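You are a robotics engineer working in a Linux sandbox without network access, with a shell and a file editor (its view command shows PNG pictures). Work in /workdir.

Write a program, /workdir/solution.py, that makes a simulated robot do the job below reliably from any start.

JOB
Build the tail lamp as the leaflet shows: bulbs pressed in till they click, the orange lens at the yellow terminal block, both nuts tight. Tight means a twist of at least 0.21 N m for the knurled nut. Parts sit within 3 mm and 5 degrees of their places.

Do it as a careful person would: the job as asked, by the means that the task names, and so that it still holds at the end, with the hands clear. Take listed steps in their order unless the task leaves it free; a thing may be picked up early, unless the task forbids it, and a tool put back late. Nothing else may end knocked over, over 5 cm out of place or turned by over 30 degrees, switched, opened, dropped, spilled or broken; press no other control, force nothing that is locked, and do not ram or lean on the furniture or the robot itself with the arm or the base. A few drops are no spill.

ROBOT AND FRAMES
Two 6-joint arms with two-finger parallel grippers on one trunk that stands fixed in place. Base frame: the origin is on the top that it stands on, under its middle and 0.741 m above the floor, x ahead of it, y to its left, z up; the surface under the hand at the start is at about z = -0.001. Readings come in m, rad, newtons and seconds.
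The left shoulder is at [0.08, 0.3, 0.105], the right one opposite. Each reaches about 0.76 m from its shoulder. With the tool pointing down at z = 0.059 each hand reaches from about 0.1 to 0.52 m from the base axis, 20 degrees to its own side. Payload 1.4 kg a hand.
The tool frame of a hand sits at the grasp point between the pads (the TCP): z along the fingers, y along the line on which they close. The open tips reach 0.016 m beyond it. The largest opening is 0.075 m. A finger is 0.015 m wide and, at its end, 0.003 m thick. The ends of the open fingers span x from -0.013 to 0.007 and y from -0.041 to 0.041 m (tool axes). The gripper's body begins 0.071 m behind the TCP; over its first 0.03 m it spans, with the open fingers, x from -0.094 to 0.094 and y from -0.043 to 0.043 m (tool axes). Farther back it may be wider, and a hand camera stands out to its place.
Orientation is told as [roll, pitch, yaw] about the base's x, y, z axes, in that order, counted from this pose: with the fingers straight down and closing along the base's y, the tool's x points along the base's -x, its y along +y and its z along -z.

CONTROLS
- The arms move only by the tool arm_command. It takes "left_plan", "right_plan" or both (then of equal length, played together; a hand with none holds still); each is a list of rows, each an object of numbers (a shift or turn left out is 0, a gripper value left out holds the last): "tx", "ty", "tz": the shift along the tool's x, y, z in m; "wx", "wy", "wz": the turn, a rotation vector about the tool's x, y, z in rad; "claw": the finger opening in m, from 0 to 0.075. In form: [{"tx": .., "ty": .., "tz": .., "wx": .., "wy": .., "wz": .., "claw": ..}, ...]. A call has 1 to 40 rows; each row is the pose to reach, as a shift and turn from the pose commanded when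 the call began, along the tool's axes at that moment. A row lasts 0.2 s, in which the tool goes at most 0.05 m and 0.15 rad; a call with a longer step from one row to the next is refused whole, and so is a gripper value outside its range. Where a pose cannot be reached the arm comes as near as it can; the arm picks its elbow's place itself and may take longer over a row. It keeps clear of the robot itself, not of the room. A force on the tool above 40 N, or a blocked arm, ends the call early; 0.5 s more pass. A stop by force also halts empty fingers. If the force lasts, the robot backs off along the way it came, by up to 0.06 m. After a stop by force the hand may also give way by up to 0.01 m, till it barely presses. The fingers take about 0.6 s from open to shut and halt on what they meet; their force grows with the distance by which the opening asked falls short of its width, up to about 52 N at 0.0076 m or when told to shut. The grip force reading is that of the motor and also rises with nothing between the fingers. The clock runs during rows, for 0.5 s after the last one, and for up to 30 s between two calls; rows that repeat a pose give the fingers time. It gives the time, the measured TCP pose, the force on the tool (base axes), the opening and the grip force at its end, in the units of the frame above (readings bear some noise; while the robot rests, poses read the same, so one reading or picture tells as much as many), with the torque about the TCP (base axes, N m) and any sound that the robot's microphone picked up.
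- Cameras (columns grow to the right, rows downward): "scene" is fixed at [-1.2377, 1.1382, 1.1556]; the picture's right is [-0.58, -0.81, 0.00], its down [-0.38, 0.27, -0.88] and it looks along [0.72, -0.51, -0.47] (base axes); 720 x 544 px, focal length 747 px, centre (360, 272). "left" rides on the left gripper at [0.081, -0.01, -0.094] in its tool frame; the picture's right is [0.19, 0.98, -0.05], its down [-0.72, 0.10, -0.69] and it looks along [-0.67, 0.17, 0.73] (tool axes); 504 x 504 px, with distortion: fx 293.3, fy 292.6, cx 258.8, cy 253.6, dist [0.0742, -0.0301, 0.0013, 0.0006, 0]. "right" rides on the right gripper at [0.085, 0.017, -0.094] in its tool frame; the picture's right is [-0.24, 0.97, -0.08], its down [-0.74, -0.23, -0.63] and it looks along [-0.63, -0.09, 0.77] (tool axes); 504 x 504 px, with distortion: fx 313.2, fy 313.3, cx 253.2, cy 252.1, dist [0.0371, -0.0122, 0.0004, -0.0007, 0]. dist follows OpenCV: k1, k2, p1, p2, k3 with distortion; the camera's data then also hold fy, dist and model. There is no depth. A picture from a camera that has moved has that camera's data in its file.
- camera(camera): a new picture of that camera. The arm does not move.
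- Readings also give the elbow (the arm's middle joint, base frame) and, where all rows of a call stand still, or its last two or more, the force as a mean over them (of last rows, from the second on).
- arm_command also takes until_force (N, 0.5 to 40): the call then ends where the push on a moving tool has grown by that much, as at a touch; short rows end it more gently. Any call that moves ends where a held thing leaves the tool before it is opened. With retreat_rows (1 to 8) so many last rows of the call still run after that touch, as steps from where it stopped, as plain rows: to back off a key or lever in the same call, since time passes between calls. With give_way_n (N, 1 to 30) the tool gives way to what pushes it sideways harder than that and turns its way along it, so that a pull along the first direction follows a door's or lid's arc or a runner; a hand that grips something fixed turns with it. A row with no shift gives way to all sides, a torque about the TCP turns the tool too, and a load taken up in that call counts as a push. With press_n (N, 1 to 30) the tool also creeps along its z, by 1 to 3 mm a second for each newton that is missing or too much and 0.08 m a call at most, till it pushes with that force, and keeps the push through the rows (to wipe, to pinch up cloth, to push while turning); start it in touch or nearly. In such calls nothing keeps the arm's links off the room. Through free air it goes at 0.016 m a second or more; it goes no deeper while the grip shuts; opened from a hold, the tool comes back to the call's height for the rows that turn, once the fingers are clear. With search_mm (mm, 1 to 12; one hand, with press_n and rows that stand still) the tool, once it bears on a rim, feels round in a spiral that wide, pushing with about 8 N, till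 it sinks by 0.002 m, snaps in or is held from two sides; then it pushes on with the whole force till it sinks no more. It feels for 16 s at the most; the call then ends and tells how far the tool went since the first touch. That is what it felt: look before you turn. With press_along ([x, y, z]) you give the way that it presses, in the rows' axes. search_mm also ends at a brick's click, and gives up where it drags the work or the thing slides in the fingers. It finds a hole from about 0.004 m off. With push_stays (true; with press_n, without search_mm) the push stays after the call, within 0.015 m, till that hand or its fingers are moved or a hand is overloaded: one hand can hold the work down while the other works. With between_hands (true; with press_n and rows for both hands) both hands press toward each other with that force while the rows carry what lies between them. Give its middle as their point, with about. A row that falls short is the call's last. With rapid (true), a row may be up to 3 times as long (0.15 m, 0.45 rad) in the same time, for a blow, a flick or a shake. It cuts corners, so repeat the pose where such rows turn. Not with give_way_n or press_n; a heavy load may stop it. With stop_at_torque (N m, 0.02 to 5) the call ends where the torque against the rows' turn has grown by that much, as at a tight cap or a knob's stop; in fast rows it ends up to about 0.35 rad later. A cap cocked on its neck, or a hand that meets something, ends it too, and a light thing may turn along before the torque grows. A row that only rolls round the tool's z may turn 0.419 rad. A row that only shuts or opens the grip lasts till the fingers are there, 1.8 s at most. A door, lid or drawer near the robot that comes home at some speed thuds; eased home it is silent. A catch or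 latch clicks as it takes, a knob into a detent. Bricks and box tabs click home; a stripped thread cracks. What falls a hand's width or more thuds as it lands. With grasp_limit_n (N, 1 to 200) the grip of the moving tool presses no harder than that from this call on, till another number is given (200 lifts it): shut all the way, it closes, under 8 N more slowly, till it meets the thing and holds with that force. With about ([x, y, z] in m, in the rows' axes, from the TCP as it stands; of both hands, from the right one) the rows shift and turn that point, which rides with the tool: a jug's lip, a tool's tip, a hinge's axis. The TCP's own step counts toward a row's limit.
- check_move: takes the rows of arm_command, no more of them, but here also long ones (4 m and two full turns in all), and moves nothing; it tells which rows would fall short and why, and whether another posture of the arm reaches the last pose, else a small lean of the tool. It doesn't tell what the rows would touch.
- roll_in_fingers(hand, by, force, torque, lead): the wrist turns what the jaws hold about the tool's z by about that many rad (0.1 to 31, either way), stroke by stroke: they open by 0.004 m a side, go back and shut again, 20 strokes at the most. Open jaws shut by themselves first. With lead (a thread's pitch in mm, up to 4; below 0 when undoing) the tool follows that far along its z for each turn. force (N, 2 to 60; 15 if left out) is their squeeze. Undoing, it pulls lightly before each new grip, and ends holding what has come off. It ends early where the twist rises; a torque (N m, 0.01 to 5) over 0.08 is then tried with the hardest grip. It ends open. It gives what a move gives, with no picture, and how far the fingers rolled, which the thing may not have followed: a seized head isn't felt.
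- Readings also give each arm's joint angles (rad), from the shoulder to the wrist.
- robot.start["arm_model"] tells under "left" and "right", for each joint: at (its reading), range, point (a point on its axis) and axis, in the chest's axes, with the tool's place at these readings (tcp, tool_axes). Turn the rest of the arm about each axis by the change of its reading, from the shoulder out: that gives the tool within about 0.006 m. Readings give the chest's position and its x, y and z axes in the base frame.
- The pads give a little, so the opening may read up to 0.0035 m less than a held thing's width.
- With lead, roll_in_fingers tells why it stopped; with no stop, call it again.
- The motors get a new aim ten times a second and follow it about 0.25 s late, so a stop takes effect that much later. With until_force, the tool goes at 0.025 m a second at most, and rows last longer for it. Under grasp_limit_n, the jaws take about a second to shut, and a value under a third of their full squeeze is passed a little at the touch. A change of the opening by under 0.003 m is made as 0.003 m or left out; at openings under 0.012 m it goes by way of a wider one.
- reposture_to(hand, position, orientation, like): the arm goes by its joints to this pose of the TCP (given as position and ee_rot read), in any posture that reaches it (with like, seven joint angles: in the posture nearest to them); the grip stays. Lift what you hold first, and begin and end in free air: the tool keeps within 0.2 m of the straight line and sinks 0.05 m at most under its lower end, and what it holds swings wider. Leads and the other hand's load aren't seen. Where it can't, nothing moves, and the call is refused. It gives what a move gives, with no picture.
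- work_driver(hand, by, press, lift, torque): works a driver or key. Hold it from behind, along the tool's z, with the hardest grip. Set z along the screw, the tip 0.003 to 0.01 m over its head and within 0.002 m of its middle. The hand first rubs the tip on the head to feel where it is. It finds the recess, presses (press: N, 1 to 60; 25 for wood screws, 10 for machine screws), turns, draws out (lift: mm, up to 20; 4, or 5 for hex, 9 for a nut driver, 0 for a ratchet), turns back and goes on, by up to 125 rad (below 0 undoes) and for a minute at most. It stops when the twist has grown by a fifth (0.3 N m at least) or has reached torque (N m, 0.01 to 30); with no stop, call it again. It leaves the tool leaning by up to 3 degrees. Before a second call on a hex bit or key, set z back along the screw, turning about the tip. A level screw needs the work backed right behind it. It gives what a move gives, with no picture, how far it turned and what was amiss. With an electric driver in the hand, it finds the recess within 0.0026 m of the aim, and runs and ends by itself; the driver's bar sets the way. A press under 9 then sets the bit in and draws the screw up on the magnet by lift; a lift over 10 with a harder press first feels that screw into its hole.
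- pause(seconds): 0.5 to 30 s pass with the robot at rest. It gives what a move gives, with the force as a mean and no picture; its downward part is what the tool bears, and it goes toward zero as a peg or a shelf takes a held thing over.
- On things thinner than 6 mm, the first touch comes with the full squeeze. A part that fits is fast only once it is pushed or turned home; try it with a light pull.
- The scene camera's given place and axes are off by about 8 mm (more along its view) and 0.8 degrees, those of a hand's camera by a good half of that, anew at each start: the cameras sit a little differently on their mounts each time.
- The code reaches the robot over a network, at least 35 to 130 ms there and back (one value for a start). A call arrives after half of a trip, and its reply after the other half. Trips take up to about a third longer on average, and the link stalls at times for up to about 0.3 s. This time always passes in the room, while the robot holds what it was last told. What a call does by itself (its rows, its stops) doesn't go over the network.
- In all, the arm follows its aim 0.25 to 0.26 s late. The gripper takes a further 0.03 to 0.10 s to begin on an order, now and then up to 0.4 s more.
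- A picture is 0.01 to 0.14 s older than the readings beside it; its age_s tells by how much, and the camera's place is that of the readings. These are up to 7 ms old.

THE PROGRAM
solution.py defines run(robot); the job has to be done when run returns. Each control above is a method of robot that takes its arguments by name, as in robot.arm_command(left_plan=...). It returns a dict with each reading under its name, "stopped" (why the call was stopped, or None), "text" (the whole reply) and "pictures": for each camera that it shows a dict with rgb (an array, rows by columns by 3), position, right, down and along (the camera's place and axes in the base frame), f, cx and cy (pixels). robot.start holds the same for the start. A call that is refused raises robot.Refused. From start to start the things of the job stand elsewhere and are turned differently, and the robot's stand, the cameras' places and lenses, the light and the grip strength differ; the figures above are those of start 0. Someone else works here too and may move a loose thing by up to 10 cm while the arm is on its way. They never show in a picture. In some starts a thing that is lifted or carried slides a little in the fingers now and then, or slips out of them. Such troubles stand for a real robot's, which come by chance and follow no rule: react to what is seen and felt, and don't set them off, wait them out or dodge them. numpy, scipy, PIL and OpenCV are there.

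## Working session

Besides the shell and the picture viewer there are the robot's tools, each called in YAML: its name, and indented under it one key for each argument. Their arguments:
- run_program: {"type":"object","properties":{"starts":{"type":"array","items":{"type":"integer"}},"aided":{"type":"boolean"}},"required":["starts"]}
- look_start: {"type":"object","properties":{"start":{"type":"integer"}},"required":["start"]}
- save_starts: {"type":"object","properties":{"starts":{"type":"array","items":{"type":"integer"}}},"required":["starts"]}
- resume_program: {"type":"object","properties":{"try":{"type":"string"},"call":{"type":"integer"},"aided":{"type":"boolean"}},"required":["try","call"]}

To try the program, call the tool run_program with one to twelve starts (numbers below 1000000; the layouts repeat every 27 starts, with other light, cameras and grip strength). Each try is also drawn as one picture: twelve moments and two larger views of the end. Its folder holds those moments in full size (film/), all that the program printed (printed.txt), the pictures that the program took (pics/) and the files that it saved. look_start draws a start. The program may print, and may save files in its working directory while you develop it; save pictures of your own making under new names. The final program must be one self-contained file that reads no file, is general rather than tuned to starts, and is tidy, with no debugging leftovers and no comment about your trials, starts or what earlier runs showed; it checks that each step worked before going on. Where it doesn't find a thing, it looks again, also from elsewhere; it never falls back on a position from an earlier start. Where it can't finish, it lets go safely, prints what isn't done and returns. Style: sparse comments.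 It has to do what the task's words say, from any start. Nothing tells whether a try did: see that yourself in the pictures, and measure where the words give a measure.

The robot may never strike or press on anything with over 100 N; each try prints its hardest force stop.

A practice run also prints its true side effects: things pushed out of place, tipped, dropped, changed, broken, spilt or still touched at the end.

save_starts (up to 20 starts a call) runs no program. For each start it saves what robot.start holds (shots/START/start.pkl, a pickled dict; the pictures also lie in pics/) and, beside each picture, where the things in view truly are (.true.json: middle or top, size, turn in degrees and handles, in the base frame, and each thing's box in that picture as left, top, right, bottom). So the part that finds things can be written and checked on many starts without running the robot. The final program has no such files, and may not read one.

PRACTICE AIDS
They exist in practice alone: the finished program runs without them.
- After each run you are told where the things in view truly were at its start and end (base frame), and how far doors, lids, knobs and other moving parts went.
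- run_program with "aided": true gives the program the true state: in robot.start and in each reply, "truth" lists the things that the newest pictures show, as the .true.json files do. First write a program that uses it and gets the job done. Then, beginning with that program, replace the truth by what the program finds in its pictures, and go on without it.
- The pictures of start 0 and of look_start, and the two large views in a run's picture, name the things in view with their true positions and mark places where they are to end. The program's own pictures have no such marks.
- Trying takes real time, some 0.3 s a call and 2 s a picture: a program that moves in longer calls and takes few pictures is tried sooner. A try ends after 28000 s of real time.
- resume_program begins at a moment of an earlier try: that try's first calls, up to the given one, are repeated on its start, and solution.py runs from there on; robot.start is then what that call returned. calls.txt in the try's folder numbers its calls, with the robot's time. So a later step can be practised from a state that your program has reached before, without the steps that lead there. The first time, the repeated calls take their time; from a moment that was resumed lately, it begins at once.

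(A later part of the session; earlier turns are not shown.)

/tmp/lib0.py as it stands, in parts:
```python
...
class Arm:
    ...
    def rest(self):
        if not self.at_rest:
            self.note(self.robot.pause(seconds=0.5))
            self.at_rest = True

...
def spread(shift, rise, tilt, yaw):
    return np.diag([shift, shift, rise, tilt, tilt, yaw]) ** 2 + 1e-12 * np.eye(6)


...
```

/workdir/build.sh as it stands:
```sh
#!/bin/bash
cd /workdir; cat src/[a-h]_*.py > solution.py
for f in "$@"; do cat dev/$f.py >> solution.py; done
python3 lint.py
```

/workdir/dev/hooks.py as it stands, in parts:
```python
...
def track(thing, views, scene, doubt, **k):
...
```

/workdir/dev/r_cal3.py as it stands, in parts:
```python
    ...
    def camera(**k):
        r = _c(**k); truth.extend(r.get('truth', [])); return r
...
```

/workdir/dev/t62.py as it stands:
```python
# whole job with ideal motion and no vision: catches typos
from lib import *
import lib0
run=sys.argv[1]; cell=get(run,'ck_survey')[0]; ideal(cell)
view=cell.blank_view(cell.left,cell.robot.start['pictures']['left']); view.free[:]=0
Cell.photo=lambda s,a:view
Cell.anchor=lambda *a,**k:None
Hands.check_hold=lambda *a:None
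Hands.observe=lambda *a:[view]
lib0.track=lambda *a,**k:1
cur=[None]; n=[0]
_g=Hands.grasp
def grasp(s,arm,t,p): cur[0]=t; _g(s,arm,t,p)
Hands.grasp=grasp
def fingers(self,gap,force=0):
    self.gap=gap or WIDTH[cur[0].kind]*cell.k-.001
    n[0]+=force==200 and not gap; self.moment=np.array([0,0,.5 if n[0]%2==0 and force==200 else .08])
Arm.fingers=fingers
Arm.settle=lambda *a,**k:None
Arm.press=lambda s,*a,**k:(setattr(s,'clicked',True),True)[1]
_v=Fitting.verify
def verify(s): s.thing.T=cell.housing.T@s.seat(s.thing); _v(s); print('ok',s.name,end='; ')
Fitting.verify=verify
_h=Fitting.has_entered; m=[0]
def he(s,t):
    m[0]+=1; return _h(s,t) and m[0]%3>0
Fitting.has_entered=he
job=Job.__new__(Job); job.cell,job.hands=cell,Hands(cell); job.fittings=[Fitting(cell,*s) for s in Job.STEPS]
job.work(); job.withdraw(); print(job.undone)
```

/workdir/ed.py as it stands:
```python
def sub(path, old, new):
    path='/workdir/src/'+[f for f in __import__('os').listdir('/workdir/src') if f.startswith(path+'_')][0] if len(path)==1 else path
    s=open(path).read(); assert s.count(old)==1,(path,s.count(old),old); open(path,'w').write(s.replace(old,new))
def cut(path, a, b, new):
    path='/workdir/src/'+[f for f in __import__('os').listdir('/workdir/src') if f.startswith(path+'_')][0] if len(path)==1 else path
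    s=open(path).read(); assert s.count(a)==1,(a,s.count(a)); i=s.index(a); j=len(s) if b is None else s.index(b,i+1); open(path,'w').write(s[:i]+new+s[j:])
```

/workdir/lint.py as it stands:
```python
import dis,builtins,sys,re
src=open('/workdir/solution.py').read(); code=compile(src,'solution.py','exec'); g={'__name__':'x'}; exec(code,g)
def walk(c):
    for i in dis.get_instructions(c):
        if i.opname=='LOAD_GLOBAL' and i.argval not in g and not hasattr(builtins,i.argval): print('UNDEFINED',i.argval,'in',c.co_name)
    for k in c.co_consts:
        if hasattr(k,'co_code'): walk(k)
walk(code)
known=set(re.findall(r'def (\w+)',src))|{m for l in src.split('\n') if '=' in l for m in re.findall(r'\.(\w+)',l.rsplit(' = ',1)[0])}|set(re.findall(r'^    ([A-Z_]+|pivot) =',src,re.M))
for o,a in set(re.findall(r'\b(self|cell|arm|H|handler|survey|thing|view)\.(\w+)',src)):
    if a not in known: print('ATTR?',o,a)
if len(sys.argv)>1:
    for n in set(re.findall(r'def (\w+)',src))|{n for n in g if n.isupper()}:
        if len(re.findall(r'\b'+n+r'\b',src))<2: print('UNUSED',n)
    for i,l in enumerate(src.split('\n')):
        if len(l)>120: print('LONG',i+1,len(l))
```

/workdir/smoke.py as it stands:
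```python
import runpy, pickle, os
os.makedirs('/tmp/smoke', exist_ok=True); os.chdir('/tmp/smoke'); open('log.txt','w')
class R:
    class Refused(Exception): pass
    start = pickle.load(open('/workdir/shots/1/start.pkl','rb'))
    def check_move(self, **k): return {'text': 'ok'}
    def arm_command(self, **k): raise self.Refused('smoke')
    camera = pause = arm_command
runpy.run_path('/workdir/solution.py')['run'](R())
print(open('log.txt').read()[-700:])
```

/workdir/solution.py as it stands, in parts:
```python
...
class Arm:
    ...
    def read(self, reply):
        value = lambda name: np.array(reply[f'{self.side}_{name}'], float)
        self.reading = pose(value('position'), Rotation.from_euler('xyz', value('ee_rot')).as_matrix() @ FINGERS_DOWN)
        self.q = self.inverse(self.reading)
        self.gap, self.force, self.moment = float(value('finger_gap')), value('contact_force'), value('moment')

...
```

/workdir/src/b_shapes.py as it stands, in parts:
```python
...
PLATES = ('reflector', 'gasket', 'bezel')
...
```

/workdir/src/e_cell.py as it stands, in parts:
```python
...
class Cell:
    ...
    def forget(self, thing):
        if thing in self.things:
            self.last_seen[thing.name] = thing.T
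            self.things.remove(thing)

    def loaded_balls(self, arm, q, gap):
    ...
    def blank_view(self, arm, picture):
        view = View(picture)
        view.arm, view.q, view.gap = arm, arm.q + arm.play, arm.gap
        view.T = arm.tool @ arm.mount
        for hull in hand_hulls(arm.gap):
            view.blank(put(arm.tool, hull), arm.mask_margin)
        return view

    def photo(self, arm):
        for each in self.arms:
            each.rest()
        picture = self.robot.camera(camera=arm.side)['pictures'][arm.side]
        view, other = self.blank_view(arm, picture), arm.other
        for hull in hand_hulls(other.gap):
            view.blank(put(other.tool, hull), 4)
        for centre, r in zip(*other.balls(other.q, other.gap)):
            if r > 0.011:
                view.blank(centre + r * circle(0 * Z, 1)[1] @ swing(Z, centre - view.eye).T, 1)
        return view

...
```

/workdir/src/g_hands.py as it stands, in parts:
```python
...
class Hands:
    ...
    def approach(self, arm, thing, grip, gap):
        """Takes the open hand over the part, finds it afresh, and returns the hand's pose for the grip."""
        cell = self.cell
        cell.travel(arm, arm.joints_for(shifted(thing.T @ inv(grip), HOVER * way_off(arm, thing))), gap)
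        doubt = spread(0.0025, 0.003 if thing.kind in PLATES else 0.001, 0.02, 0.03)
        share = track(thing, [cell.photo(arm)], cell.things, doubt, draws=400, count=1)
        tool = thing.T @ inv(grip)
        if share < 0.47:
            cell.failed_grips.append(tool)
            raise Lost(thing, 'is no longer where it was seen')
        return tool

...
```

```bash
cd /workdir; cat src/c_arm.py; grep -E 'GRASP|PRINT|RIGHTED|track|RESULT|SEARCH|OVERT' runs/060_start244/log.txt | cut -c1-170
```

```text
# ---------------------------------------------------------------- one arm

class Arm:
    """Kinematics and motion. Joint angles are as the motors read them; poses are the calibrated ones."""
    JOINTS = [0, 1, 3, 4, 5, 6]
    SQUARE = np.array([0, 0, 1, 1, 1, 0]) * np.pi / 2
    ELBOW_NEARLY_STRAIGHT = 0.42
    STIFFNESS = np.array([80, 80, 80, 10, 10, 10])  # N m per rad
    DRAG = np.array([4.5, 3.5, 2.8, 5.5, 7, 6.5]) * 1e-3  # rad
    DRAG_UNDER_WEIGHT = np.array([0, 1.06, 1.1, 2.1, 8.3, 0]) * 1e-3  # rad per N m
    SCATTER = 0.002
    SAG = np.array([0, 0.7, 1.5, 4.1, 5.5, 0]) * 1e-3  # rad per N m that the motors don't see
    PLAY_UNDER_WEIGHT = np.array([0, 4.5, 0, 1.9, 2.6, 0]) * 1e-3
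    PLAY = np.array([2.8, 0.7, 0.2, 0.4, 0.9, 1.0]) * 1e-3

    def __init__(self, robot, side):
        self.robot, self.side, self.other = robot, side, None
        start = robot.start
        model = start['arm_model'][side]
        self.limits = np.array(model['range'])[self.JOINTS]
        self.limits[2, 0] = self.ELBOW_NEARLY_STRAIGHT
        self.measure_links(model, np.array(start['chest position']))
        self.read(start)
        self.aim, self.play, self.bias = self.q.copy(), np.zeros(6), np.zeros(6)
        self.mount = inv(self.reading) @ View(start['pictures'][side]).T
        self.stand, self.offset, self.trim = np.eye(4), np.zeros(6), np.eye(4)
        self.mask_margin = 14
        self.held = self.grip = None
        self.clicked = self.placed = False
        self.at_rest = True
        self.unsure, self.ahead = 0.0, []

    def measure_links(self, model, chest):
        T, points, axes = np.eye(4), [], []
        for j, angle in zip(self.JOINTS, self.SQUARE):
            point, axis = model['point'][j] + chest, unit(np.array(model['axis'][j]))
            points.append(put(T, point))
            axes.append(T[:3, :3] @ axis)
            T = T @ twist(np.r_[0, 0, 0, axis * (angle - model['at'][j])], point)
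        self.points, self.axes = np.array(points), np.round(axes)
        self.home = pose(put(T, model['tcp'] + chest), FINGERS_DOWN)
        self.points[4] = self.points[5] = [points[5][0], points[5][1], points[4][2]]
        self.base = self.points[0] * [1, 1, 0]

    def links(self, q):
        T, frames = np.eye(4), []
        for j in range(6):
            R = about(self.axes[j], q[..., j] - self.SQUARE[j])
            T = T @ pose(self.points[j] - R @ self.points[j], R)
            frames.append(T)
        return frames

    def forward(self, q):
        return self.links(q)[5] @ self.home

    def jacobian(self, q, point):
        frames = self.links(q)
        axes = np.array([T[:3, :3] @ a for T, a in zip(frames, self.axes)])
        points = np.array([put(T, p) for T, p in zip(frames, self.points)])
        return np.vstack([np.cross(axes, point - points).T, axes.T])

    def inverse(self, T):
        M = T @ inv(self.home)
        shoulder, elbow, wrist, hub = (complex(p[0], -p[2]) for p in self.points[1:5] - self.base)
        w = put(M, self.points[4]) - self.base
        heading = np.arctan2(w[..., 1], w[..., 0])
        R = about(Z, -heading) @ M[..., :3, :3]
        pitch = np.arctan2(R[..., 0, 2], R[..., 2, 2])
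        goal = np.hypot(w[..., 0], w[..., 1]) - 1j * w[..., 2] - (hub - wrist) * np.exp(1j * pitch) - shoulder
        upper, fore = elbow - shoulder, wrist - elbow
        cosine = (abs(goal) ** 2 - abs(upper) ** 2 - abs(fore) ** 2) / (2 * abs(upper * fore))
        bend = np.arccos(np.clip(cosine, -1, 1)) - np.angle(fore / upper)
        lean = np.angle(goal / (upper + fore * np.exp(1j * bend)))
        angles = [heading, lean, bend, pitch - lean - bend, -np.arcsin(np.clip(R[..., 1, 2], -1, 1)),
                  np.arctan2(R[..., 1, 0], R[..., 1, 1])]
        return np.stack(angles, -1) * self.axes.sum(1) + self.SQUARE

    def weight(self, q):
        frames = self.links(q)
        P = [put(T, p) for T, p in zip(frames, self.points)]
        masses = [(0, P[0]), (1.3, (P[1] + P[2]) / 2), (1.0, (P[2] + P[3]) / 2), (0.45, (P[3] + P[4]) / 2),
                  (0.4, P[5]), (0.8, put(frames[5] @ self.home, [-0.04, 0, -0.1]))]
        moments = [np.cross(sum(m * (at - P[j]) for m, at in masses[j:]), -9.81 * Z) for j in range(6)]
        return np.stack([(T[..., :3, :3] @ a * M).sum(-1) for T, a, M in zip(frames, self.axes, moments)], -1)

    def friction(self, q):
        """How far each joint trails its aim."""
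        return self.DRAG + self.DRAG_UNDER_WEIGHT * np.abs(self.weight(q))

    def burden(self, q):
        """How far the joints' aims have to lead to bear what is held."""
        if self.held is None:
            return np.zeros(6)
        J = self.jacobian(q + self.offset, (self.tool_at(q) @ self.grip)[:3, 3])
        return J[2] * WEIGHT.get(self.held.kind, 0) / self.STIFFNESS

    def sag(self, q):
        torque = self.weight(q)
        return self.SAG * torque + self.PLAY_UNDER_WEIGHT * np.tanh(torque / 0.1)

    def tool_at(self, q):
        return self.trim @ self.stand @ self.forward(q + self.offset + self.sag(q))

    def joints_for(self, T):
        q = self.inverse(inv(self.trim @ self.stand) @ T) - self.offset
        return q - self.sag(q)

    @property
    def tool(self):
        return self.tool_at(self.q + self.play)

    def leeway(self, q):
        """The least room that a joint has to its end."""
        return np.minimum(q - self.limits[:, 0], self.limits[:, 1] - q).min(-1)

    def feasible(self, q, margin=0.02):
        return np.clip(q, self.limits[:, 0] + margin, self.limits[:, 1] - margin)

    def balls(self, q, gap):
        """Centres and radii of balls that stand for the hand and the arm; the camera's comes first."""
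        frames = [self.trim @ self.stand @ T for T in self.links(q + self.offset + self.sag(q))]
        hand = np.vstack([[*put(self.mount, -0.013 * Z), 0.019], hand_balls(gap)])
        shoulder, elbow, wrist, hub = self.points[1:5]
        steps = np.linspace(0, 1, 6)[:, None]
        arm = [put(frames[1], shoulder + steps * (elbow - shoulder)),
               put(frames[2], wrist + steps * (elbow - wrist) * X), put(frames[3], [hub + 0.06 * X, wrist + 0.04 * X])]
        centres = np.concatenate([put(frames[5] @ self.home, hand[:, :3])] + arm, -2)
        return centres, np.r_[hand[:, 3], np.full(14, 0.042)]

    def claimed(self):
        """The balls for the arm as it stands and in the postures that it is about to take."""
        centres, radii = self.balls(np.vstack([self.q, *self.ahead]), self.gap)
        return centres.reshape(-1, 3), np.tile(radii, len(centres))

    def read(self, reply):
        value = lambda name: np.array(reply[f'{self.side}_{name}'], float)
        self.reading = pose(value('position'), Rotation.from_euler('xyz', value('ee_rot')).as_matrix() @ FINGERS_DOWN)
        self.q = self.inverse(self.reading)
        self.gap, self.force, self.moment = float(value('finger_gap')), value('contact_force'), value('moment')

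    def listen(self, reply):
        self.clicked |= any(sound in str(reply.get('heard')) for sound in ('snap', 'click'))
        return reply

    def note(self, reply):
        self.read(self.listen(reply))
        if self.held:
            self.held.T = self.tool @ self.grip
        return reply

    def rows(self, aims):
        relative = inv(self.forward(self.aim)) @ self.forward(np.array(aims))
        turns = turn_of(relative)
        for before, v in zip(turns, turns[1:]):
            if norm(v - before) > np.pi:
                v -= 2 * np.pi * unit(v)
        keys = ('tx', 'ty', 'tz', 'wx', 'wy', 'wz')
        return [dict(zip(keys, row)) for row in np.c_[relative[:, :3, 3], turns].round(7).tolist()]

    def command(self, rows, **options):
        """Tells whether all rows were carried out. After a stop, the motors of both arms aim at where they are."""
        self.placed = self.at_rest = False
        reply = self.note(self.robot.arm_command(**{self.side + '_plan': rows}, **options))
        halted = [self, self.other] if reply['stopped'] else [self] * ('out of reach' in reply['text'])
        for arm in halted:
            arm.note(reply)
            arm.aim, arm.unsure = arm.q.copy(), 0.8
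        return not halted

    def rest(self):
        if not self.at_rest:
            self.note(self.robot.pause(seconds=0.5))
            self.at_rest = True

    def send(self, aims, claw=None, **options):
        for first in range(0, len(aims), 40):
            part = aims[first:first + 40]
            rows = [row if claw is None else dict(row, claw=float(claw)) for row in self.rows(part)]
            if not self.command(rows, **options):
                return False
            self.aim = np.array(part[-1])
            self.play = -self.PLAY * np.tanh((self.aim - self.q) / 0.003)
        return True

    def allows(self, aims):
        rows = self.rows(np.array(aims)[np.linspace(0, len(aims) - 1, min(len(aims), 16)).astype(int)])
        try:
            return 'fall short' not in self.listen(self.robot.check_move(**{self.side + '_plan': rows}))['text']
        except self.robot.Refused:
            return False

    def ramp(self, aim, step=0.02):
        return list(np.linspace(self.aim, aim, int(np.abs(aim - self.aim).max() / step) + 2)[1:])

    def paced(self, way, speed):
        """Joint waypoints spaced out into rows that start and end gently."""
        way = np.vstack([self.q, way])
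        dense = np.vstack([np.linspace(a, b, 8, endpoint=False) for a, b in zip(way, way[1:])] + [way[-1]])
        T = self.forward(dense)
        effort = np.maximum(norm(np.diff(T[:, :3, 3], axis=0), axis=1) / (0.2 * speed),
                            norm(turn_of(inv(T[:-1]) @ T[1:]), axis=1) / 0.1)
        effort = np.r_[0, np.cumsum(effort + 1e-9)]
        count = int(effort[-1]) + 3
        pace = np.minimum(np.minimum(np.arange(count), np.arange(count)[::-1]) + 1, 3)
        marks = np.cumsum(pace) / pace.sum() * effort[-1]
        return np.array([np.interp(marks, effort, dense[:, j]) for j in range(6)]).T

    def follow(self, way, speed=0.15, **options):
        return self.trace(self.paced(way, speed), **options)

    def trace(self, path, claw=None, free=True, **options):
        """Moves through postures, one a row, each joint's aim leading by what its friction takes."""
        lead, aims = np.zeros(6), []
        for before, q, band in zip(np.vstack([self.q, path]), path, self.friction(path)):
            lead = np.clip(lead + 2 * (q - before), -band, band)
            aims.append(q + lead + self.bias)
        done = self.send(self.ramp(aims[0], 0.04) + aims[1:], claw, **options)
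        if done and free:
            off = self.q + self.bias - self.aim
            off = np.where(np.abs(lead) >= band, self.q - path[-1], off - np.clip(off, -band, band))
            self.aim += self.unsure * off  # a stop leaves the commanded pose only roughly known
            self.bias -= 0.35 * (1 - self.unsure) * off
            self.unsure /= 1 + self.unsure
        return done

    def glide(self, T, speed=0.06, **options):
        way = self.joints_for(line(self.tool, T))
        if self.leeway(way[-1]) < 0:
            raise Setback('a pose is out of reach')
        return self.follow(way, speed, **options)

    def rise(self, by, speed=0.04, free=True):
        self.follow(self.feasible(self.joints_for(line(self.tool, shifted(self.tool, by * Z)))), speed, free=free)

    def press(self, force, point):
        """Bears with that force on what the hand touches at the point, if the arm can in its posture."""
        lead = self.jacobian(self.q + self.offset, point)[:3].T @ force / self.STIFFNESS
        aims = self.ramp(self.q + self.bias + lead + np.clip(lead, -self.friction(self.q), self.friction(self.q)))
        return self.allows(aims) and self.send(aims)

    def relax(self):
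        self.send(self.ramp(self.q + self.bias))

    def miss(self, T, points, tolerance):
        """How far points that ride with the tool are from where T has them, in tolerances, and its Jacobian.

        The tolerances are: sideways, in height, and in angle.
        """
        across, height, angle = tolerance
        now = put(self.tool, points)
        jacobians = [self.jacobian(self.q + self.offset, p) for p in now]
        W = np.diag(1 / np.array([across, across, height] * len(now) + [angle] * 3))
        return (W @ np.r_[(put(T, points) - now).ravel(), turn_of(T @ inv(self.tool))],
                W @ np.vstack([J[:3] for J in jacobians] + [jacobians[0][3:]]))

    def error(self, T, points, tolerance):
        return norm(self.miss(T, points, tolerance)[0].reshape(-1, 3), axis=1).max()

    def settle(self, T, points, tolerance, tries=12, free=True):
        """Nudges as few joints as will do, till the points are within the tolerance."""
        extra = np.zeros(6)
        for _ in range(tries):
            if self.error(T, points, tolerance) < 1:
                return True
            miss, J = self.miss(T, points, tolerance)
            options = []
            for use in itertools.islice(itertools.product((0, 1), repeat=6), 1, None):
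                A = J * use
                step = np.linalg.solve(A.T @ A + 200 * np.eye(6), A.T @ miss)
                options.append((-((A @ step - miss) ** 2).sum() - 0.4 * ((A * self.SCATTER) ** 2).sum(), step))
            step, before = best_of(options, 1)[0], self.q
            way = np.sign(step)
            lead = way * (self.friction(before) - 0.5 * self.SCATTER) + np.where(extra * way > 0, extra, 0)
            self.send([before + self.bias + step + lead])
            moved = self.q - before
            stuck = (way != 0) & (moved * way < 0.0008)
            extra = np.clip(np.where(stuck, extra + 0.0015 * way, 0), -0.006, 0.006)
            if free:
                self.bias -= np.where(stuck | (way == 0), 0, 0.2 * (moved - step))
        return self.error(T, points, tolerance) < 1

    def fingers(self, gap, force=200):
        self.command([dict(claw=float(np.clip(gap, 0, 0.075)))] * 2, grasp_limit_n=force)


OVERTURN red lens 85 5.6084066281658815
115 GRASP left red lens [364.06 227.68  15.96] [-0.    0.01  1.  ] cost 5.6 tilt -37.0 gap 58
  track grasp red lens 0.86 credit 0.86 [ 0.59 -1.16  0.33 -2.96 -8.23  0.01]
144 SEARCH red lens [array([220.83, 423.59,  17.29])] [0.64 0.62 0.62] cpu 4
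144 RESULT red lens [(np.float64(179.0905406972682), array([-199.45,  -80.87,   14.89]))]
144 GRASP left red lens [220.83 423.59  17.29] [-0.01  0.01 -1.  ] cost 4.1 tilt 20.0 gap 68
  track grasp red lens 0.65 credit 0.65 [ 0.92  0.66 -0.31 -1.69 -8.01 -0.01]
159 GRASP right red lens [286.5  -97.28 273.88] [ 0.01 -0.96  0.29] cost 13.1 tilt 24.0 gap 60
  track grasp red lens 0.00 credit 0.00 [ 0.  0.  0. -0. -0. -0.]
PRINT the red lens is no longer where it was seen
186 SEARCH red lens [] [] cpu 6
197 SEARCH red lens [] [0.01 0.01 0.  ] cpu 6
208 SEARCH red lens [] [0.13 0.12 0.11] cpu 7
219 SEARCH red lens [] [] cpu 7
230 SEARCH red lens [] [] cpu 8
241 SEARCH red lens [] [0.55 0.53 0.01] cpu 9
252 SEARCH red lens [] [] cpu 10
263 SEARCH red lens [array([391.82, 193.45,  17.56])] [0.68 0.67 0.67] cpu 12
263 GRASP left red lens [391.82 193.45  17.56] [ 0.01  0.   -1.  ] cost 4.0 tilt 20.0 gap 68
  track grasp red lens 0.55 credit 0.55 [  1.62  -0.66  -1.36  -9.07  -2.67 -42.93]
278 GRASP right red lens [260.06 -32.31 293.44] [ 0.24 -0.92  0.3 ] cost 12.5 tilt -24.0 gap 60
  track grasp red lens 0.75 credit 0.75 [ -8.82   5.08  -0.99 -19.28 -16.08 -12.48]
PRINT a pose is out of reach
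304 SEARCH red lens [array([390.15, 194.52,  18.19])] [0.68 0.68 0.67] cpu 15
304 GRASP left red lens [390.15 194.52  18.19] [-0.01 -0.   -1.  ] cost 4.0 tilt 20.0 gap 68
  track grasp red lens 0.55 credit 0.55 [ 1.08 -0.04 -0.88  2.07 -9.36  0.09]
318 GRASP right red lens [258.43 -81.9  280.93] [ 0.06 -0.96  0.26] cost 13.3 tilt -24.0 gap 60
  track grasp red lens 0.75 credit 0.72 [-6.34  4.97 -0.19 45.05 -7.6  33.28]
PRINT a pose is out of reach
OVERTURN nut 80 5.565423153096454
334 GRASP left nut [326.56 369.49  12.59] [ 0.01 -0.01  1.  ] cost 5.6 tilt -37.0 gap 42
  track grasp nut 0.79 credit 0.79 [  1.78  -0.73   0.54   1.2  -11.    -0.11]
365 SEARCH nut [array([300.11, 400.63,  16.05])] [0.64 0.6  0.4 ] cpu 19
365 RESULT nut [(np.float64(89.4020963042323), array([-176.35,   -6.87,   13.72]))]
OVERTURN nut 135 4.259232925364744
365 GRASP left nut [300.11 400.63  16.05] [-0.7   0.71  0.01] cost 4.3 tilt 57.0 gap 42
  track grasp nut 0.74 credit 0.74 [  1.42  -0.66  -1.56  10.12 -40.84   7.24]
390 SEARCH nut [array([410.23, 139.45,   9.14])] [0.6  0.32 0.25] cpu 21
390 RESULT nut [(np.float64(177.68677657863643), array([71.05, 91.43,  7.23]))]
390 GRASP left nut [410.23 139.45   9.14] [-0.03  0.03 -1.  ] cost 4.9 tilt 15.0 gap 44
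  track grasp nut 0.75 credit 0.75 [ 0.31 -0.22 -0.5  -3.16 -0.38  0.19]
406 GRASP right nut [308.54 -10.98 270.03] [ 0.23 -0.93  0.28] cost 9.3 tilt -20.0 gap 40
  track grasp nut 0.44 credit 0.21 [  2.37  -1.67  -0.05 -12.67  11.84  13.94]
PRINT the nut is no longer where it was seen
431 SEARCH nut [] [0.15 0.14 0.13] cpu 23
439 SEARCH nut [] [0.34 0.2  0.13] cpu 24
447 SEARCH nut [] [0.21 0.17 0.15] cpu 25
458 SEARCH nut [] [0.38 0.38 0.24] cpu 26
469 SEARCH nut [] [0.3  0.18 0.17] cpu 27
480 SEARCH nut [] [0.23 0.2  0.2 ] cpu 28
491 SEARCH nut [] [0.51 0.17 0.15] cpu 29
502 SEARCH nut [] [0.48 0.46 0.4 ] cpu 31
513 SEARCH nut [] [0.46 0.41 0.39] cpu 33
524 SEARCH nut [] [0.49 0.45 0.38] cpu 35
535 SEARCH nut [array([305.37, 403.17,   8.36])] [0.63 0.43 0.39] cpu 37
535 GRASP left nut [305.37 403.17   8.36] [-0.05 -0.   -1.  ] cost 5.1 tilt 10.0 gap 44
  track grasp nut 0.74 credit 0.74 [ 0.7  -0.39  0.27  1.04  0.   -0.14]
548 GRASP right nut [272.29   7.77 283.72] [ 0.31 -0.92  0.25] cost 9.8 tilt -20.0 gap 38
  track grasp nut 0.45 credit 0.13 [ -5.08   2.14  -0.49  -3.82 -12.06  49.87]
PRINT the nut is no longer where it was seen
572 SEARCH nut [] [0.44 0.41 0.19] cpu 39
580 SEARCH nut [] [0.38 0.34 0.2 ] cpu 40
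588 SEARCH nut [] [0.21 0.16 0.14] cpu 41
596 SEARCH nut [] [0.38 0.29 0.19] cpu 42
607 SEARCH nut [] [0.46 0.41 0.08] cpu 43
618 SEARCH nut [] [0.26 0.19 0.14] cpu 43
629 SEARCH nut [array([ 562.77, -216.6 ,    7.42])] [0.61 0.22 0.21] cpu 45
PRINT the nut cannot be gripped as it lies
OVERTURN white lens 85 5.229134013506275
631 GRASP left white lens [326.02 117.51  16.5 ] [-0.01  0.    1.  ] cost 5.2 tilt -37.0 gap 60
  track grasp white lens 0.85 credit 0.85 [  0.29  -0.65   0.61 -20.35   4.77  59.42]
657 SEARCH white lens [array([312.76, 398.86,  40.81])] [0.72 0.3  0.25] cpu 47
657 RESULT white lens [(np.float64(85.71715549631753), array([-174.43,    4.98,   36.98]))]
657 GRASP left white lens [312.76 398.86  40.81] [-0.73  0.68  0.07] cost 7.2 tilt 29.0 gap 68
  track grasp white lens 0.90 credit 0.90 [ 1.41 -0.11  0.64  6.47 -2.75  6.08]
RIGHTED white lens
OVERTURN orange lens 85 5.168514462887151
668 GRASP left orange lens [350.23  27.83  16.19] [-0.01  0.    1.  ] cost 5.2 tilt -41.0 gap 60
  track grasp orange lens 0.83 credit 0.77 [  0.45  -1.63   0.54 -15.84  -0.67  -6.6 ]
696 SEARCH orange lens [array([358.37, 143.01,  18.43])] [0.71 0.71 0.69] cpu 50
696 RESULT orange lens [(np.float64(179.55878713883808), array([66.7 , 42.8 , 15.95]))]
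696 GRASP left orange lens [358.37 143.01  18.43] [ 0.01  0.01 -1.  ] cost 4.0 tilt 20.0 gap 68
  track grasp orange lens 0.69 credit 0.69 [ 0.42 -0.9  -0.99 -1.87  0.43 -0.14]
  track check_hold orange lens 0.63 credit 0.63 [ 0.69 -0.13 -0.9  14.45 28.36 -0.28]
714 GRASP right orange lens [279.68  -0.45 289.45] [ 0.32 -0.89  0.32] cost 12.3 tilt -24.0 gap 60
  track grasp orange lens 0.78 credit 0.78 [-3.79  2.68 -1.27 27.05 -2.13 44.14]
PRINT a pose is out of reach
739 SEARCH orange lens [array([330.97, 171.29,  18.49])] [0.67 0.66 0.66] cpu 53
739 GRASP left orange lens [330.97 171.29  18.49] [ 0.01 -0.   -1.  ] cost 4.0 tilt 20.0 gap 68
  track grasp orange lens 0.60 credit 0.60 [  0.37  -0.49  -0.37   9.52   1.74 -34.85]
755 GRASP right orange lens [253.46 -65.53 287.07] [ 0.13 -0.94  0.31] cost 12.8 tilt -24.0 gap 60
  track grasp orange lens 0.77 credit 0.77 [ -4.19   3.91  -2.1   -8.66  12.12 -10.5 ]
PRINT a pose is out of reach
779 SEARCH orange lens [array([329.27, 171.61,  18.59])] [0.6 0.6 0.6] cpu 56
779 GRASP left orange lens [329.27 171.61  18.59] [ 0.   -0.01 -1.  ] cost 4.0 tilt 20.0 gap 68
  track grasp orange lens 0.63 credit 0.63 [ 0.9  -0.09 -1.14 21.78 -8.26 51.11]
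  track check_hold orange lens 0.54 credit 0.30 [ 1.12 -0.09 -0.87 32.34 52.8  14.25]
  track check_hold orange lens 0.62 credit 0.23 [ 1.88 -0.17 -1.46 -0.02 26.81  1.78]
794 GRASP right orange lens [279.24 -49.88 256.37] [ 0.21 -0.94  0.27] cost 9.2 tilt -24.0 gap 60
  track grasp orange lens 0.83 credit 0.83 [ -4.72   4.63  -0.95  -3.48   9.08 -42.94]
PRINT a pose is out of reach
```

```bash
cd /workdir; cat > /tmp/e1.py <<'EOF'
from ed import *
sub('e', '''        if thing in self.things:
            self.last_seen[thing.name] = thing.T
            self.things.remove(thing)
''', '''        if thing:
            self.last_seen[thing.name] = thing.T
            self.things = [other for other in self.things if other is not thing]
''')
sub('e', '''    def photo(self, arm):
        for each in self.arms:
            each.rest()
        picture = self.robot.camera(camera=arm.side)['pictures'][arm.side]
        view, other = self.blank_view(arm, picture), arm.other
''', '''    def snapshot(self, arm):
        for each in self.arms:
            each.rest()
        return self.blank_view(arm, self.robot.camera(camera=arm.side)['pictures'][arm.side])

    def photo(self, arm):
        """A picture in which what the other arm may hide is left out, too."""
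        view, other = self.snapshot(arm), arm.other
''')
sub('g', '''        doubt = spread(0.0025, 0.003 if thing.kind in PLATES else 0.001, 0.02, 0.03)
        share = track(thing, [cell.photo(arm)], cell.things, doubt, draws=400, count=1)
''', '''        if thing is arm.other.held:
            share = track(thing, [cell.snapshot(arm)], cell.things, spread(0.005, 0.005, 0.03, 0.03))
        else:
            doubt = spread(0.0025, 0.003 if thing.kind in PLATES else 0.001, 0.02, 0.03)
            share = track(thing, [cell.photo(arm)], cell.things, doubt, draws=400, count=1)
''')
EOF
python3 /tmp/e1.py 2>&1 || PYTHONPATH=/workdir python3 /tmp/e1.py; grep -n "snapshot" src/*.py; ./build.sh dbg hooks r_x; grep -n "def track" -A3 dev/hooks.py | head
```

```text
src/e_cell.py:134:    def snapshot(self, arm):
src/e_cell.py:141:        view, other = self.snapshot(arm), arm.other
src/g_hands.py:88:            share = track(thing, [cell.snapshot(arm)], cell.things, spread(0.005, 0.005, 0.03, 0.03))
43:def track(thing, views, scene, doubt, **k):
44-    T = thing.T; r = _track(thing, views, scene, doubt, **k)
45-    caller = sys._getframe(1).f_code.co_name.replace("approach", "grasp")
46-    if caller != 'examine':
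```

```bash
cd /workdir; sed -n 36,42p src/e_cell.py; sed -n 82,98p src/g_hands.py; ./build.sh dbg hooks r_x; python3 -c "import ast;ast.parse(open('solution.py').read())"; ls runs | tail -3
```

```text
        return self.things[-1]

    def forget(self, thing):
        if thing:
            self.last_seen[thing.name] = thing.T
            self.things = [other for other in self.things if other is not thing]


    def approach(self, arm, thing, grip, gap):
        """Takes the open hand over the part, finds it afresh, and returns the hand's pose for the grip."""
        cell = self.cell
        cell.travel(arm, arm.joints_for(shifted(thing.T @ inv(grip), HOVER * way_off(arm, thing))), gap)
        if thing is arm.other.held:
            share = track(thing, [cell.snapshot(arm)], cell.things, spread(0.005, 0.005, 0.03, 0.03))
        else:
            doubt = spread(0.0025, 0.003 if thing.kind in PLATES else 0.001, 0.02, 0.03)
            share = track(thing, [cell.photo(arm)], cell.things, doubt, draws=400, count=1)
        tool = thing.T @ inv(grip)
        if share < 0.47:
            cell.failed_grips.append(tool)
            raise Lost(thing, 'is no longer where it was seen')
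        return tool

    def grasp(self, arm, thing, plan):
058_start244
059_start244
060_start244
```

resume_program:
  try: "055_start244"
  call: 115

```text
start 244: the program ran to its end; ended at 738 s after 391 calls; force stops 0; side effects: the hand isn't clear of tl lens orange; picture: runs/061_start244/film.png
truly, at the start (base frame, m): lamp housing middle [0.233, 0.138, 0.031], turned -88.0 degrees; reflector plate middle [0.252, -0.292, 0.014], turned -88.0 degrees; cork gasket middle [0.325, -0.292, 0.015], turned 91.0 degrees; lamp bezel middle [0.403, -0.288, 0.013], turned 92.0 degrees; orange lens middle [0.349, 0.03, 0.016], turned -134.0 degrees; red lens middle [0.361, 0.23, 0.016], turned -75.0 degrees; white lens middle [0.324, 0.12, 0.016], turned -130.0 degrees; push-in bulb middle [0.247, 0.33, 0.021], turned -164.0 degrees; push-in bulb middle [0.305, 0.332, 0.021], turned -61.0 degrees; push-in bulb middle [0.407, 0.308, 0.012], turned 116.0 degrees; knurled nut middle [0.323, 0.371, 0.01], turned 153.0 degrees; knurled nut middle [0.383, 0.404, 0.01], turned -7.0 degrees; plate board middle [0.323, -0.29, 0.003], turned -88.0 degrees; lamp board middle [0.309, 0.215, 0.002], turned -88.0 degrees; tail lamp leaflet middle [0.602, -0.009, 0.126], turned -89.0 degrees
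truly, at the end (base frame, m): lamp housing middle [0.233, 0.138, 0.031], turned -88.0 degrees; reflector plate middle [0.252, -0.292, 0.014], turned -88.0 degrees; cork gasket middle [0.325, -0.292, 0.015], turned 91.0 degrees; lamp bezel middle [0.403, -0.288, 0.013], turned 92.0 degrees; orange lens middle [0.335, 0.023, 0.016], turned 162.0 degrees; red lens middle [0.418, 0.025, 0.016], turned 61.0 degrees; white lens middle [0.334, 0.13, 0.016], turned 84.0 degrees; push-in bulb middle [0.247, 0.33, 0.021], turned -164.0 degrees; push-in bulb middle [0.305, 0.332, 0.021], turned -61.0 degrees; push-in bulb middle [0.405, 0.307, 0.012], turned 171.0 degrees; knurled nut middle [0.401, 0.088, 0.01], turned -110.0 degrees; knurled nut middle [0.383, 0.403, 0.01], turned -7.0 degrees; plate board middle [0.323, -0.29, 0.003], turned -88.0 degrees; lamp board middle [0.309, 0.215, 0.002], turned -88.0 degrees; tail lamp leaflet middle [0.602, -0.009, 0.126], turned -89.0 degrees; ground plate middle [0.338, 0.012, -0.366], turned -89.0 degrees
```

```bash
cd /workdir; grep -E 'GRASP|PRINT|RIGHTED|track|RESULT|SEARCH|OVERT|EXC' runs/061_start244/log.txt | cut -c1-170
```

```text
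OVERTURN red lens 85 5.6084066281658815
115 GRASP left red lens [364.06 227.68  15.96] [-0.    0.01  1.  ] cost 5.6 tilt -37.0 gap 58
  track grasp red lens 0.81 credit 0.81 [ 0.52 -1.17  0.39 -6.01 -8.4   0.11]
143 SEARCH red lens [array([215.98, 422.78,  18.  ])] [0.66 0.65 0.65] cpu 3
143 RESULT red lens [(np.float64(179.0260668449535), array([-198.78,  -85.44,   15.56]))]
143 GRASP left red lens [215.98 422.78  18.  ] [ 0.02  0.01 -1.  ] cost 4.1 tilt 15.0 gap 68
  track grasp red lens 0.59 credit 0.59 [  0.19   1.3   -0.54   7.94  17.38 -55.3 ]
158 GRASP right red lens [281.44 -83.69 198.52] [ 0.02 -1.    0.03] cost 0.0 tilt -15.0 gap 62
  track grasp red lens 0.80 credit 0.80 [  0.85   6.87  -1.18  15.97  21.86 -20.36]
183 GRASP left red lens [420.81  22.71  14.95] [0. 0. 1.] cost 1.2 tilt -10.0 gap 60
  track grasp red lens 0.80 credit 0.80 [  0.22  -1.97  -0.51  -1.26  -1.97 -19.68]
RIGHTED red lens
OVERTURN nut 80 5.565423123078851
197 GRASP left nut [326.56 369.49  12.59] [ 0.01 -0.01  1.  ] cost 5.6 tilt -37.0 gap 42
  track grasp nut 0.78 credit 0.78 [ 0.93 -0.06  0.65  6.26 -9.78 54.51]
225 SEARCH nut [array([303.43, 403.02,  15.22])] [0.56 0.55 0.45] cpu 7
225 RESULT nut [(np.float64(90.49296138367758), array([-178.52,   -3.7 ,   12.94]))]
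OVERTURN nut 135 4.111752524925914
225 GRASP left nut [303.43 403.02  15.22] [-0.72  0.7  -0.01] cost 4.1 tilt 56.0 gap 42
  track grasp nut 0.72 credit 0.72 [ 0.6  -0.38 -1.03 -8.25 14.66  2.9 ]
253 SEARCH nut [] [0.54 0.24 0.21] cpu 9
261 SEARCH nut [] [0.54 0.19 0.03] cpu 10
269 SEARCH nut [] [0.52 0.39 0.34] cpu 12
277 SEARCH nut [array([411.48, 142.82,   8.47])] [0.72 0.29 0.21] cpu 13
277 RESULT nut [(np.float64(178.94021463584528), array([67.92, 92.67,  6.6 ]))]
277 GRASP left nut [411.48 142.82   8.47] [-0.02 -0.   -1.  ] cost 5.3 tilt 15.0 gap 44
  track grasp nut 0.76 credit 0.76 [-0.15  0.02 -0.4  -6.2  -1.57 63.95]
293 GRASP right nut [ 298.06 -102.    193.34] [-0.03 -1.    0.02] cost 0.0 tilt -15.0 gap 46
  track grasp nut 0.84 credit 0.84 [ -1.11   3.63  -0.7    2.52 -41.74  15.91]
332 SEARCH nut [array([402.42,  85.16,  12.92])] [0.63 0.2  0.15] cpu 14
332 GRASP left nut [387.5  401.32  13.15] [0.03 0.   1.  ] cost 1.6 tilt 0.0 gap 44
  track grasp nut 0.72 credit 0.72 [  0.09   0.3   -0.54 -29.74  -7.54 -47.44]
RIGHTED nut
OVERTURN white lens 85 5.228213367579886
344 GRASP left white lens [326.02 117.51  16.5 ] [-0.01  0.    1.  ] cost 5.2 tilt -37.0 gap 60
  track grasp white lens 0.89 credit 0.89 [  1.14  -0.75   0.07  -1.82 -18.14 -59.64]
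371 SEARCH white lens [array([280.49, 428.47,  18.84])] [0.7 0.5 0.2] cpu 18
371 RESULT white lens [(np.float64(179.02158288983654), array([-202.87,  -24.75,   16.34]))]
371 GRASP left white lens [280.49 428.47  18.84] [ 0.    0.02 -1.  ] cost 4.0 tilt 20.0 gap 68
  track grasp white lens 0.68 credit 0.68 [  0.69  -0.1   -0.8  -10.02   2.63   0.12]
  track check_hold white lens 0.62 credit 0.11 [  0.77   0.07  -0.81 -15.94  10.29   0.39]
385 GRASP right white lens [397.85 -62.   262.35] [ 0.03 -1.    0.07] cost 0.0 tilt -15.0 gap 62
  track grasp white lens 0.81 credit 0.81 [ -2.25   2.8    1.58  21.74  65.64 -20.83]
409 GRASP left white lens [334.67 128.79  17.98] [-0. -0.  1.] cost 0.6 tilt -5.0 gap 60
  track grasp white lens 0.78 credit 0.78 [ 1.12 -1.41 -0.97 -1.66 -0.48  2.11]
RIGHTED white lens
OVERTURN orange lens 85 5.3198091464783674
423 GRASP left orange lens [350.23  27.83  16.19] [-0.01  0.    1.  ] cost 5.3 tilt -37.0 gap 59
  track grasp orange lens 0.88 credit 0.88 [  0.55  -1.4   -0.04 -11.92   1.62  -8.75]
454 SEARCH orange lens [array([278.96, 427.86,  18.21])] [0.69 0.69 0.69] cpu 23
454 RESULT orange lens [(np.float64(178.95777479013316), array([-202.32,  -26.2 ,   15.75]))]
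454 GRASP left orange lens [278.96 427.86  18.21] [-0.02 -0.01 -1.  ] cost 4.0 tilt 20.0 gap 68
  track grasp orange lens 0.62 credit 0.62 [  0.93   0.66  -0.33  13.43 -17.29  -0.33]
470 GRASP right orange lens [298.86 -38.88 219.99] [ 0.15 -0.98  0.11] cost 0.0 tilt -15.0 gap 62
  track grasp orange lens 0.84 credit 0.84 [ -5.56   4.45  -0.89 -18.53  -0.1   -4.1 ]
494 GRASP left orange lens [335.06  21.17  16.35] [0. 0. 1.] cost 0.8 tilt -10.0 gap 60
  track grasp orange lens 0.77 credit 0.77 [ 0.02 -1.45  0.03  6.55 -1.92 -0.04]
RIGHTED orange lens
```

```bash
cd /workdir; rm -rf src_061; cp -r src src_061; ./build.sh dbg hooks r_p5; export OMP_NUM_THREADS=1; python3 smoke.py 2>&1 | tail -3; ls /tmp/sur | wc -l; cat dev/t76.py; cd dev; (timeout 500 python3 t62.py 039_start179 2>&1 | tail -5)
```

```text
6 PRINT Not fitted: reflector, bulb, bulb, bulb, gasket, orange lens, red lens, white lens, bezel, nut, nut.
cpu 0 rss 121

32
from lib import *
import glob
SEEN = []
_ex = Survey.examine
def ex(self, t, views):
    r = _ex(self, t, views); SEEN.append((r, t, len(views))); return r
Survey.examine = ex
for f in sys.argv[1:]:
    cell, views = load(f, R()); s = Survey(cell); line = f[-7:-4]
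    for name, count in SMALL_PARTS.items():
        SEEN.clear(); r = s.search(name, s.places(cell.board.at([0, 30, 0]), (0.2, 0.28)), views, count)
        rest = [m for m, t, n in SEEN if all(norm(t.pivot - x.pivot) > 0.015 for x in r)]
        line += f' | {name[:1]} ' + ' '.join(f'{m:.2f}/{n}' + (f'({t.axis[2]:.1f},{cell.board.local(t.pivot)[2]:.0f})' if name == 'bulb' else '') for m, t, n in SEEN if t in r) + f' x{max(rest + [0]):.2f}' + ' MISSING' * (len(r) < count)
    print(line, flush=True)
ok reflector; ok bulb; ok bulb; ok bulb; ok gasket; ok orange lens; ok red lens; ok white lens; ok bezel; ok nut; ok nut; []
```

```bash
cd /workdir/dev; export OMP_NUM_THREADS=1; ls /tmp/sur/*.pkl | head -16 | xargs python3 t76.py > /tmp/o1.txt 2>&1 & ls /tmp/sur/*.pkl | tail -16 | xargs python3 t76.py > /tmp/o2.txt 2>&1; wait; cat /tmp/o1.txt /tmp/o2.txt | sed -E 's/ \| b .*\| n/ | n/' | cut -c1-150; grep -c MISSING /tmp/o1.txt /tmp/o2.txt
```

```text
184 | o 0.82/6 x0.17 | r 0.76/6 x0.00 | w 0.77/6 x0.39 | n 0.75/5 x0.42 MISSING
185 | o 0.78/6 x0.19 | r 0.76/6 x0.20 | w 0.78/6 x0.22 | n 0.84/6 0.80/6 x0.22
186 | o 0.84/6 x0.15 | r 0.83/6 x0.00 | w 0.77/6 x0.26 | n 0.83/6 0.78/3 x0.21
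193 | o 0.78/6 x0.41 | r 0.80/6 x0.17 | w 0.80/6 x0.28 | n 0.85/6 0.87/5 x0.37
194 | o 0.76/6 x0.22 | r 0.74/6 x0.00 | w 0.78/6 x0.30 | n 0.86/6 0.74/6 x0.42
196 | o 0.79/6 x0.15 | r 0.76/6 x0.00 | w 0.83/6 x0.25 | n 0.86/6 0.78/4 x0.39
198 | o 0.84/6 x0.14 | r 0.83/6 x0.00 | w 0.81/6 x0.25 | n 0.86/6 0.84/3 x0.52
201 | o 0.76/6 x0.26 | r 0.77/6 x0.00 | w 0.79/6 x0.37 | n 0.77/2 0.66/1 x0.21
187 | o 0.82/6 x0.21 | r 0.82/6 x0.00 | w 0.84/6 x0.34 | n 0.89/6 0.85/5 x0.23
188 | o 0.82/6 x0.08 | r 0.74/5 x0.00 | w 0.82/6 x0.32 | n 0.83/6 0.86/6 x0.07
189 | o 0.83/6 x0.21 | r 0.83/6 x0.00 | w 0.82/6 x0.33 | n 0.78/5 0.78/4 x0.45
190 | o 0.74/6 x0.30 | r 0.75/6 x0.00 | w 0.76/6 x0.32 | n 0.81/6 0.79/6 x0.22
191 | o 0.83/6 x0.19 | r 0.80/6 x0.23 | w 0.80/6 x0.28 | n 0.74/6 0.79/6 x0.49
199 | o 0.82/6 x0.17 | r 0.80/6 x0.00 | w 0.82/6 x0.30 | n 0.86/6 0.88/6 x0.34
204 | o 0.83/6 x0.39 | r 0.83/6 x0.00 | w 0.83/6 x0.28 | n 0.80/5 0.84/5 x0.38
205 | o 0.83/6 x0.32 | r 0.81/6 x0.00 | w 0.81/6 x0.29 | n 0.86/6 0.87/6 x0.40
215 | o 0.82/6 x0.16 | r 0.75/6 x0.00 | w 0.82/6 x0.28 | n 0.85/6 0.80/5 x0.50
219 | o 0.80/6 x0.13 | r 0.81/6 x0.00 | w 0.83/6 x0.35 | n 0.87/6 0.83/6 x0.61
222 | o 0.84/6 x0.10 | r 0.83/6 x0.00 | w 0.84/6 x0.32 | n 0.82/6 0.89/6 x0.23
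224 | o 0.86/6 x0.33 | r 0.80/6 x0.00 | w 0.82/6 x0.33 | n 0.84/6 0.89/6 x0.41
227 | o 0.79/6 x0.11 | r 0.75/6 x0.00 | w 0.77/6 x0.29 | n 0.86/6 0.82/6 x0.14
229 | o 0.80/6 x0.09 | r 0.77/6 x0.00 | w 0.81/6 x0.28 | n 0.88/6 0.83/6 x0.42
230 | o 0.83/6 x0.22 | r 0.82/6 x0.00 | w 0.82/6 x0.37 | n 0.87/6 0.82/6 x0.49
232 | o 0.80/6 x0.18 | r 0.82/6 x0.19 | w 0.81/6 x0.22 | n 0.85/6 0.84/6 x0.11
233 | o 0.78/6 x0.17 | r 0.82/6 x0.00 | w 0.83/6 x0.35 | n 0.89/6 0.89/5 x0.40
234 | o 0.73/6 x0.20 | r 0.75/6 x0.24 | w 0.76/6 x0.22 | n 0.76/5 0.80/4 x0.31
235 | o 0.74/6 x0.08 | r 0.74/6 x0.00 | w 0.77/6 x0.23 | n 0.83/6 0.83/6 x0.34
236 | o 0.82/6 x0.26 | r 0.79/6 x0.00 | w 0.75/6 x0.36 | n 0.87/6 0.81/4 x0.40
237 | o 0.82/6 x0.27 | r 0.69/6 x0.17 | w 0.77/6 x0.30 | n 0.84/5 0.79/4 x0.38
238 | o 0.82/6 x0.33 | r 0.79/6 x0.00 | w 0.78/6 x0.38 | n 0.83/5 x0.46 MISSING
239 | o 0.80/6 x0.20 | r 0.83/6 x0.20 | w 0.83/6 x0.28 | n 0.83/4 0.86/6 x0.52
240 | o 0.76/6 x0.23 | r 0.79/6 x0.00 | w 0.80/6 x0.21 | n 0.81/6 0.78/4 x0.50
/tmp/o1.txt:2
/tmp/o2.txt:1
```

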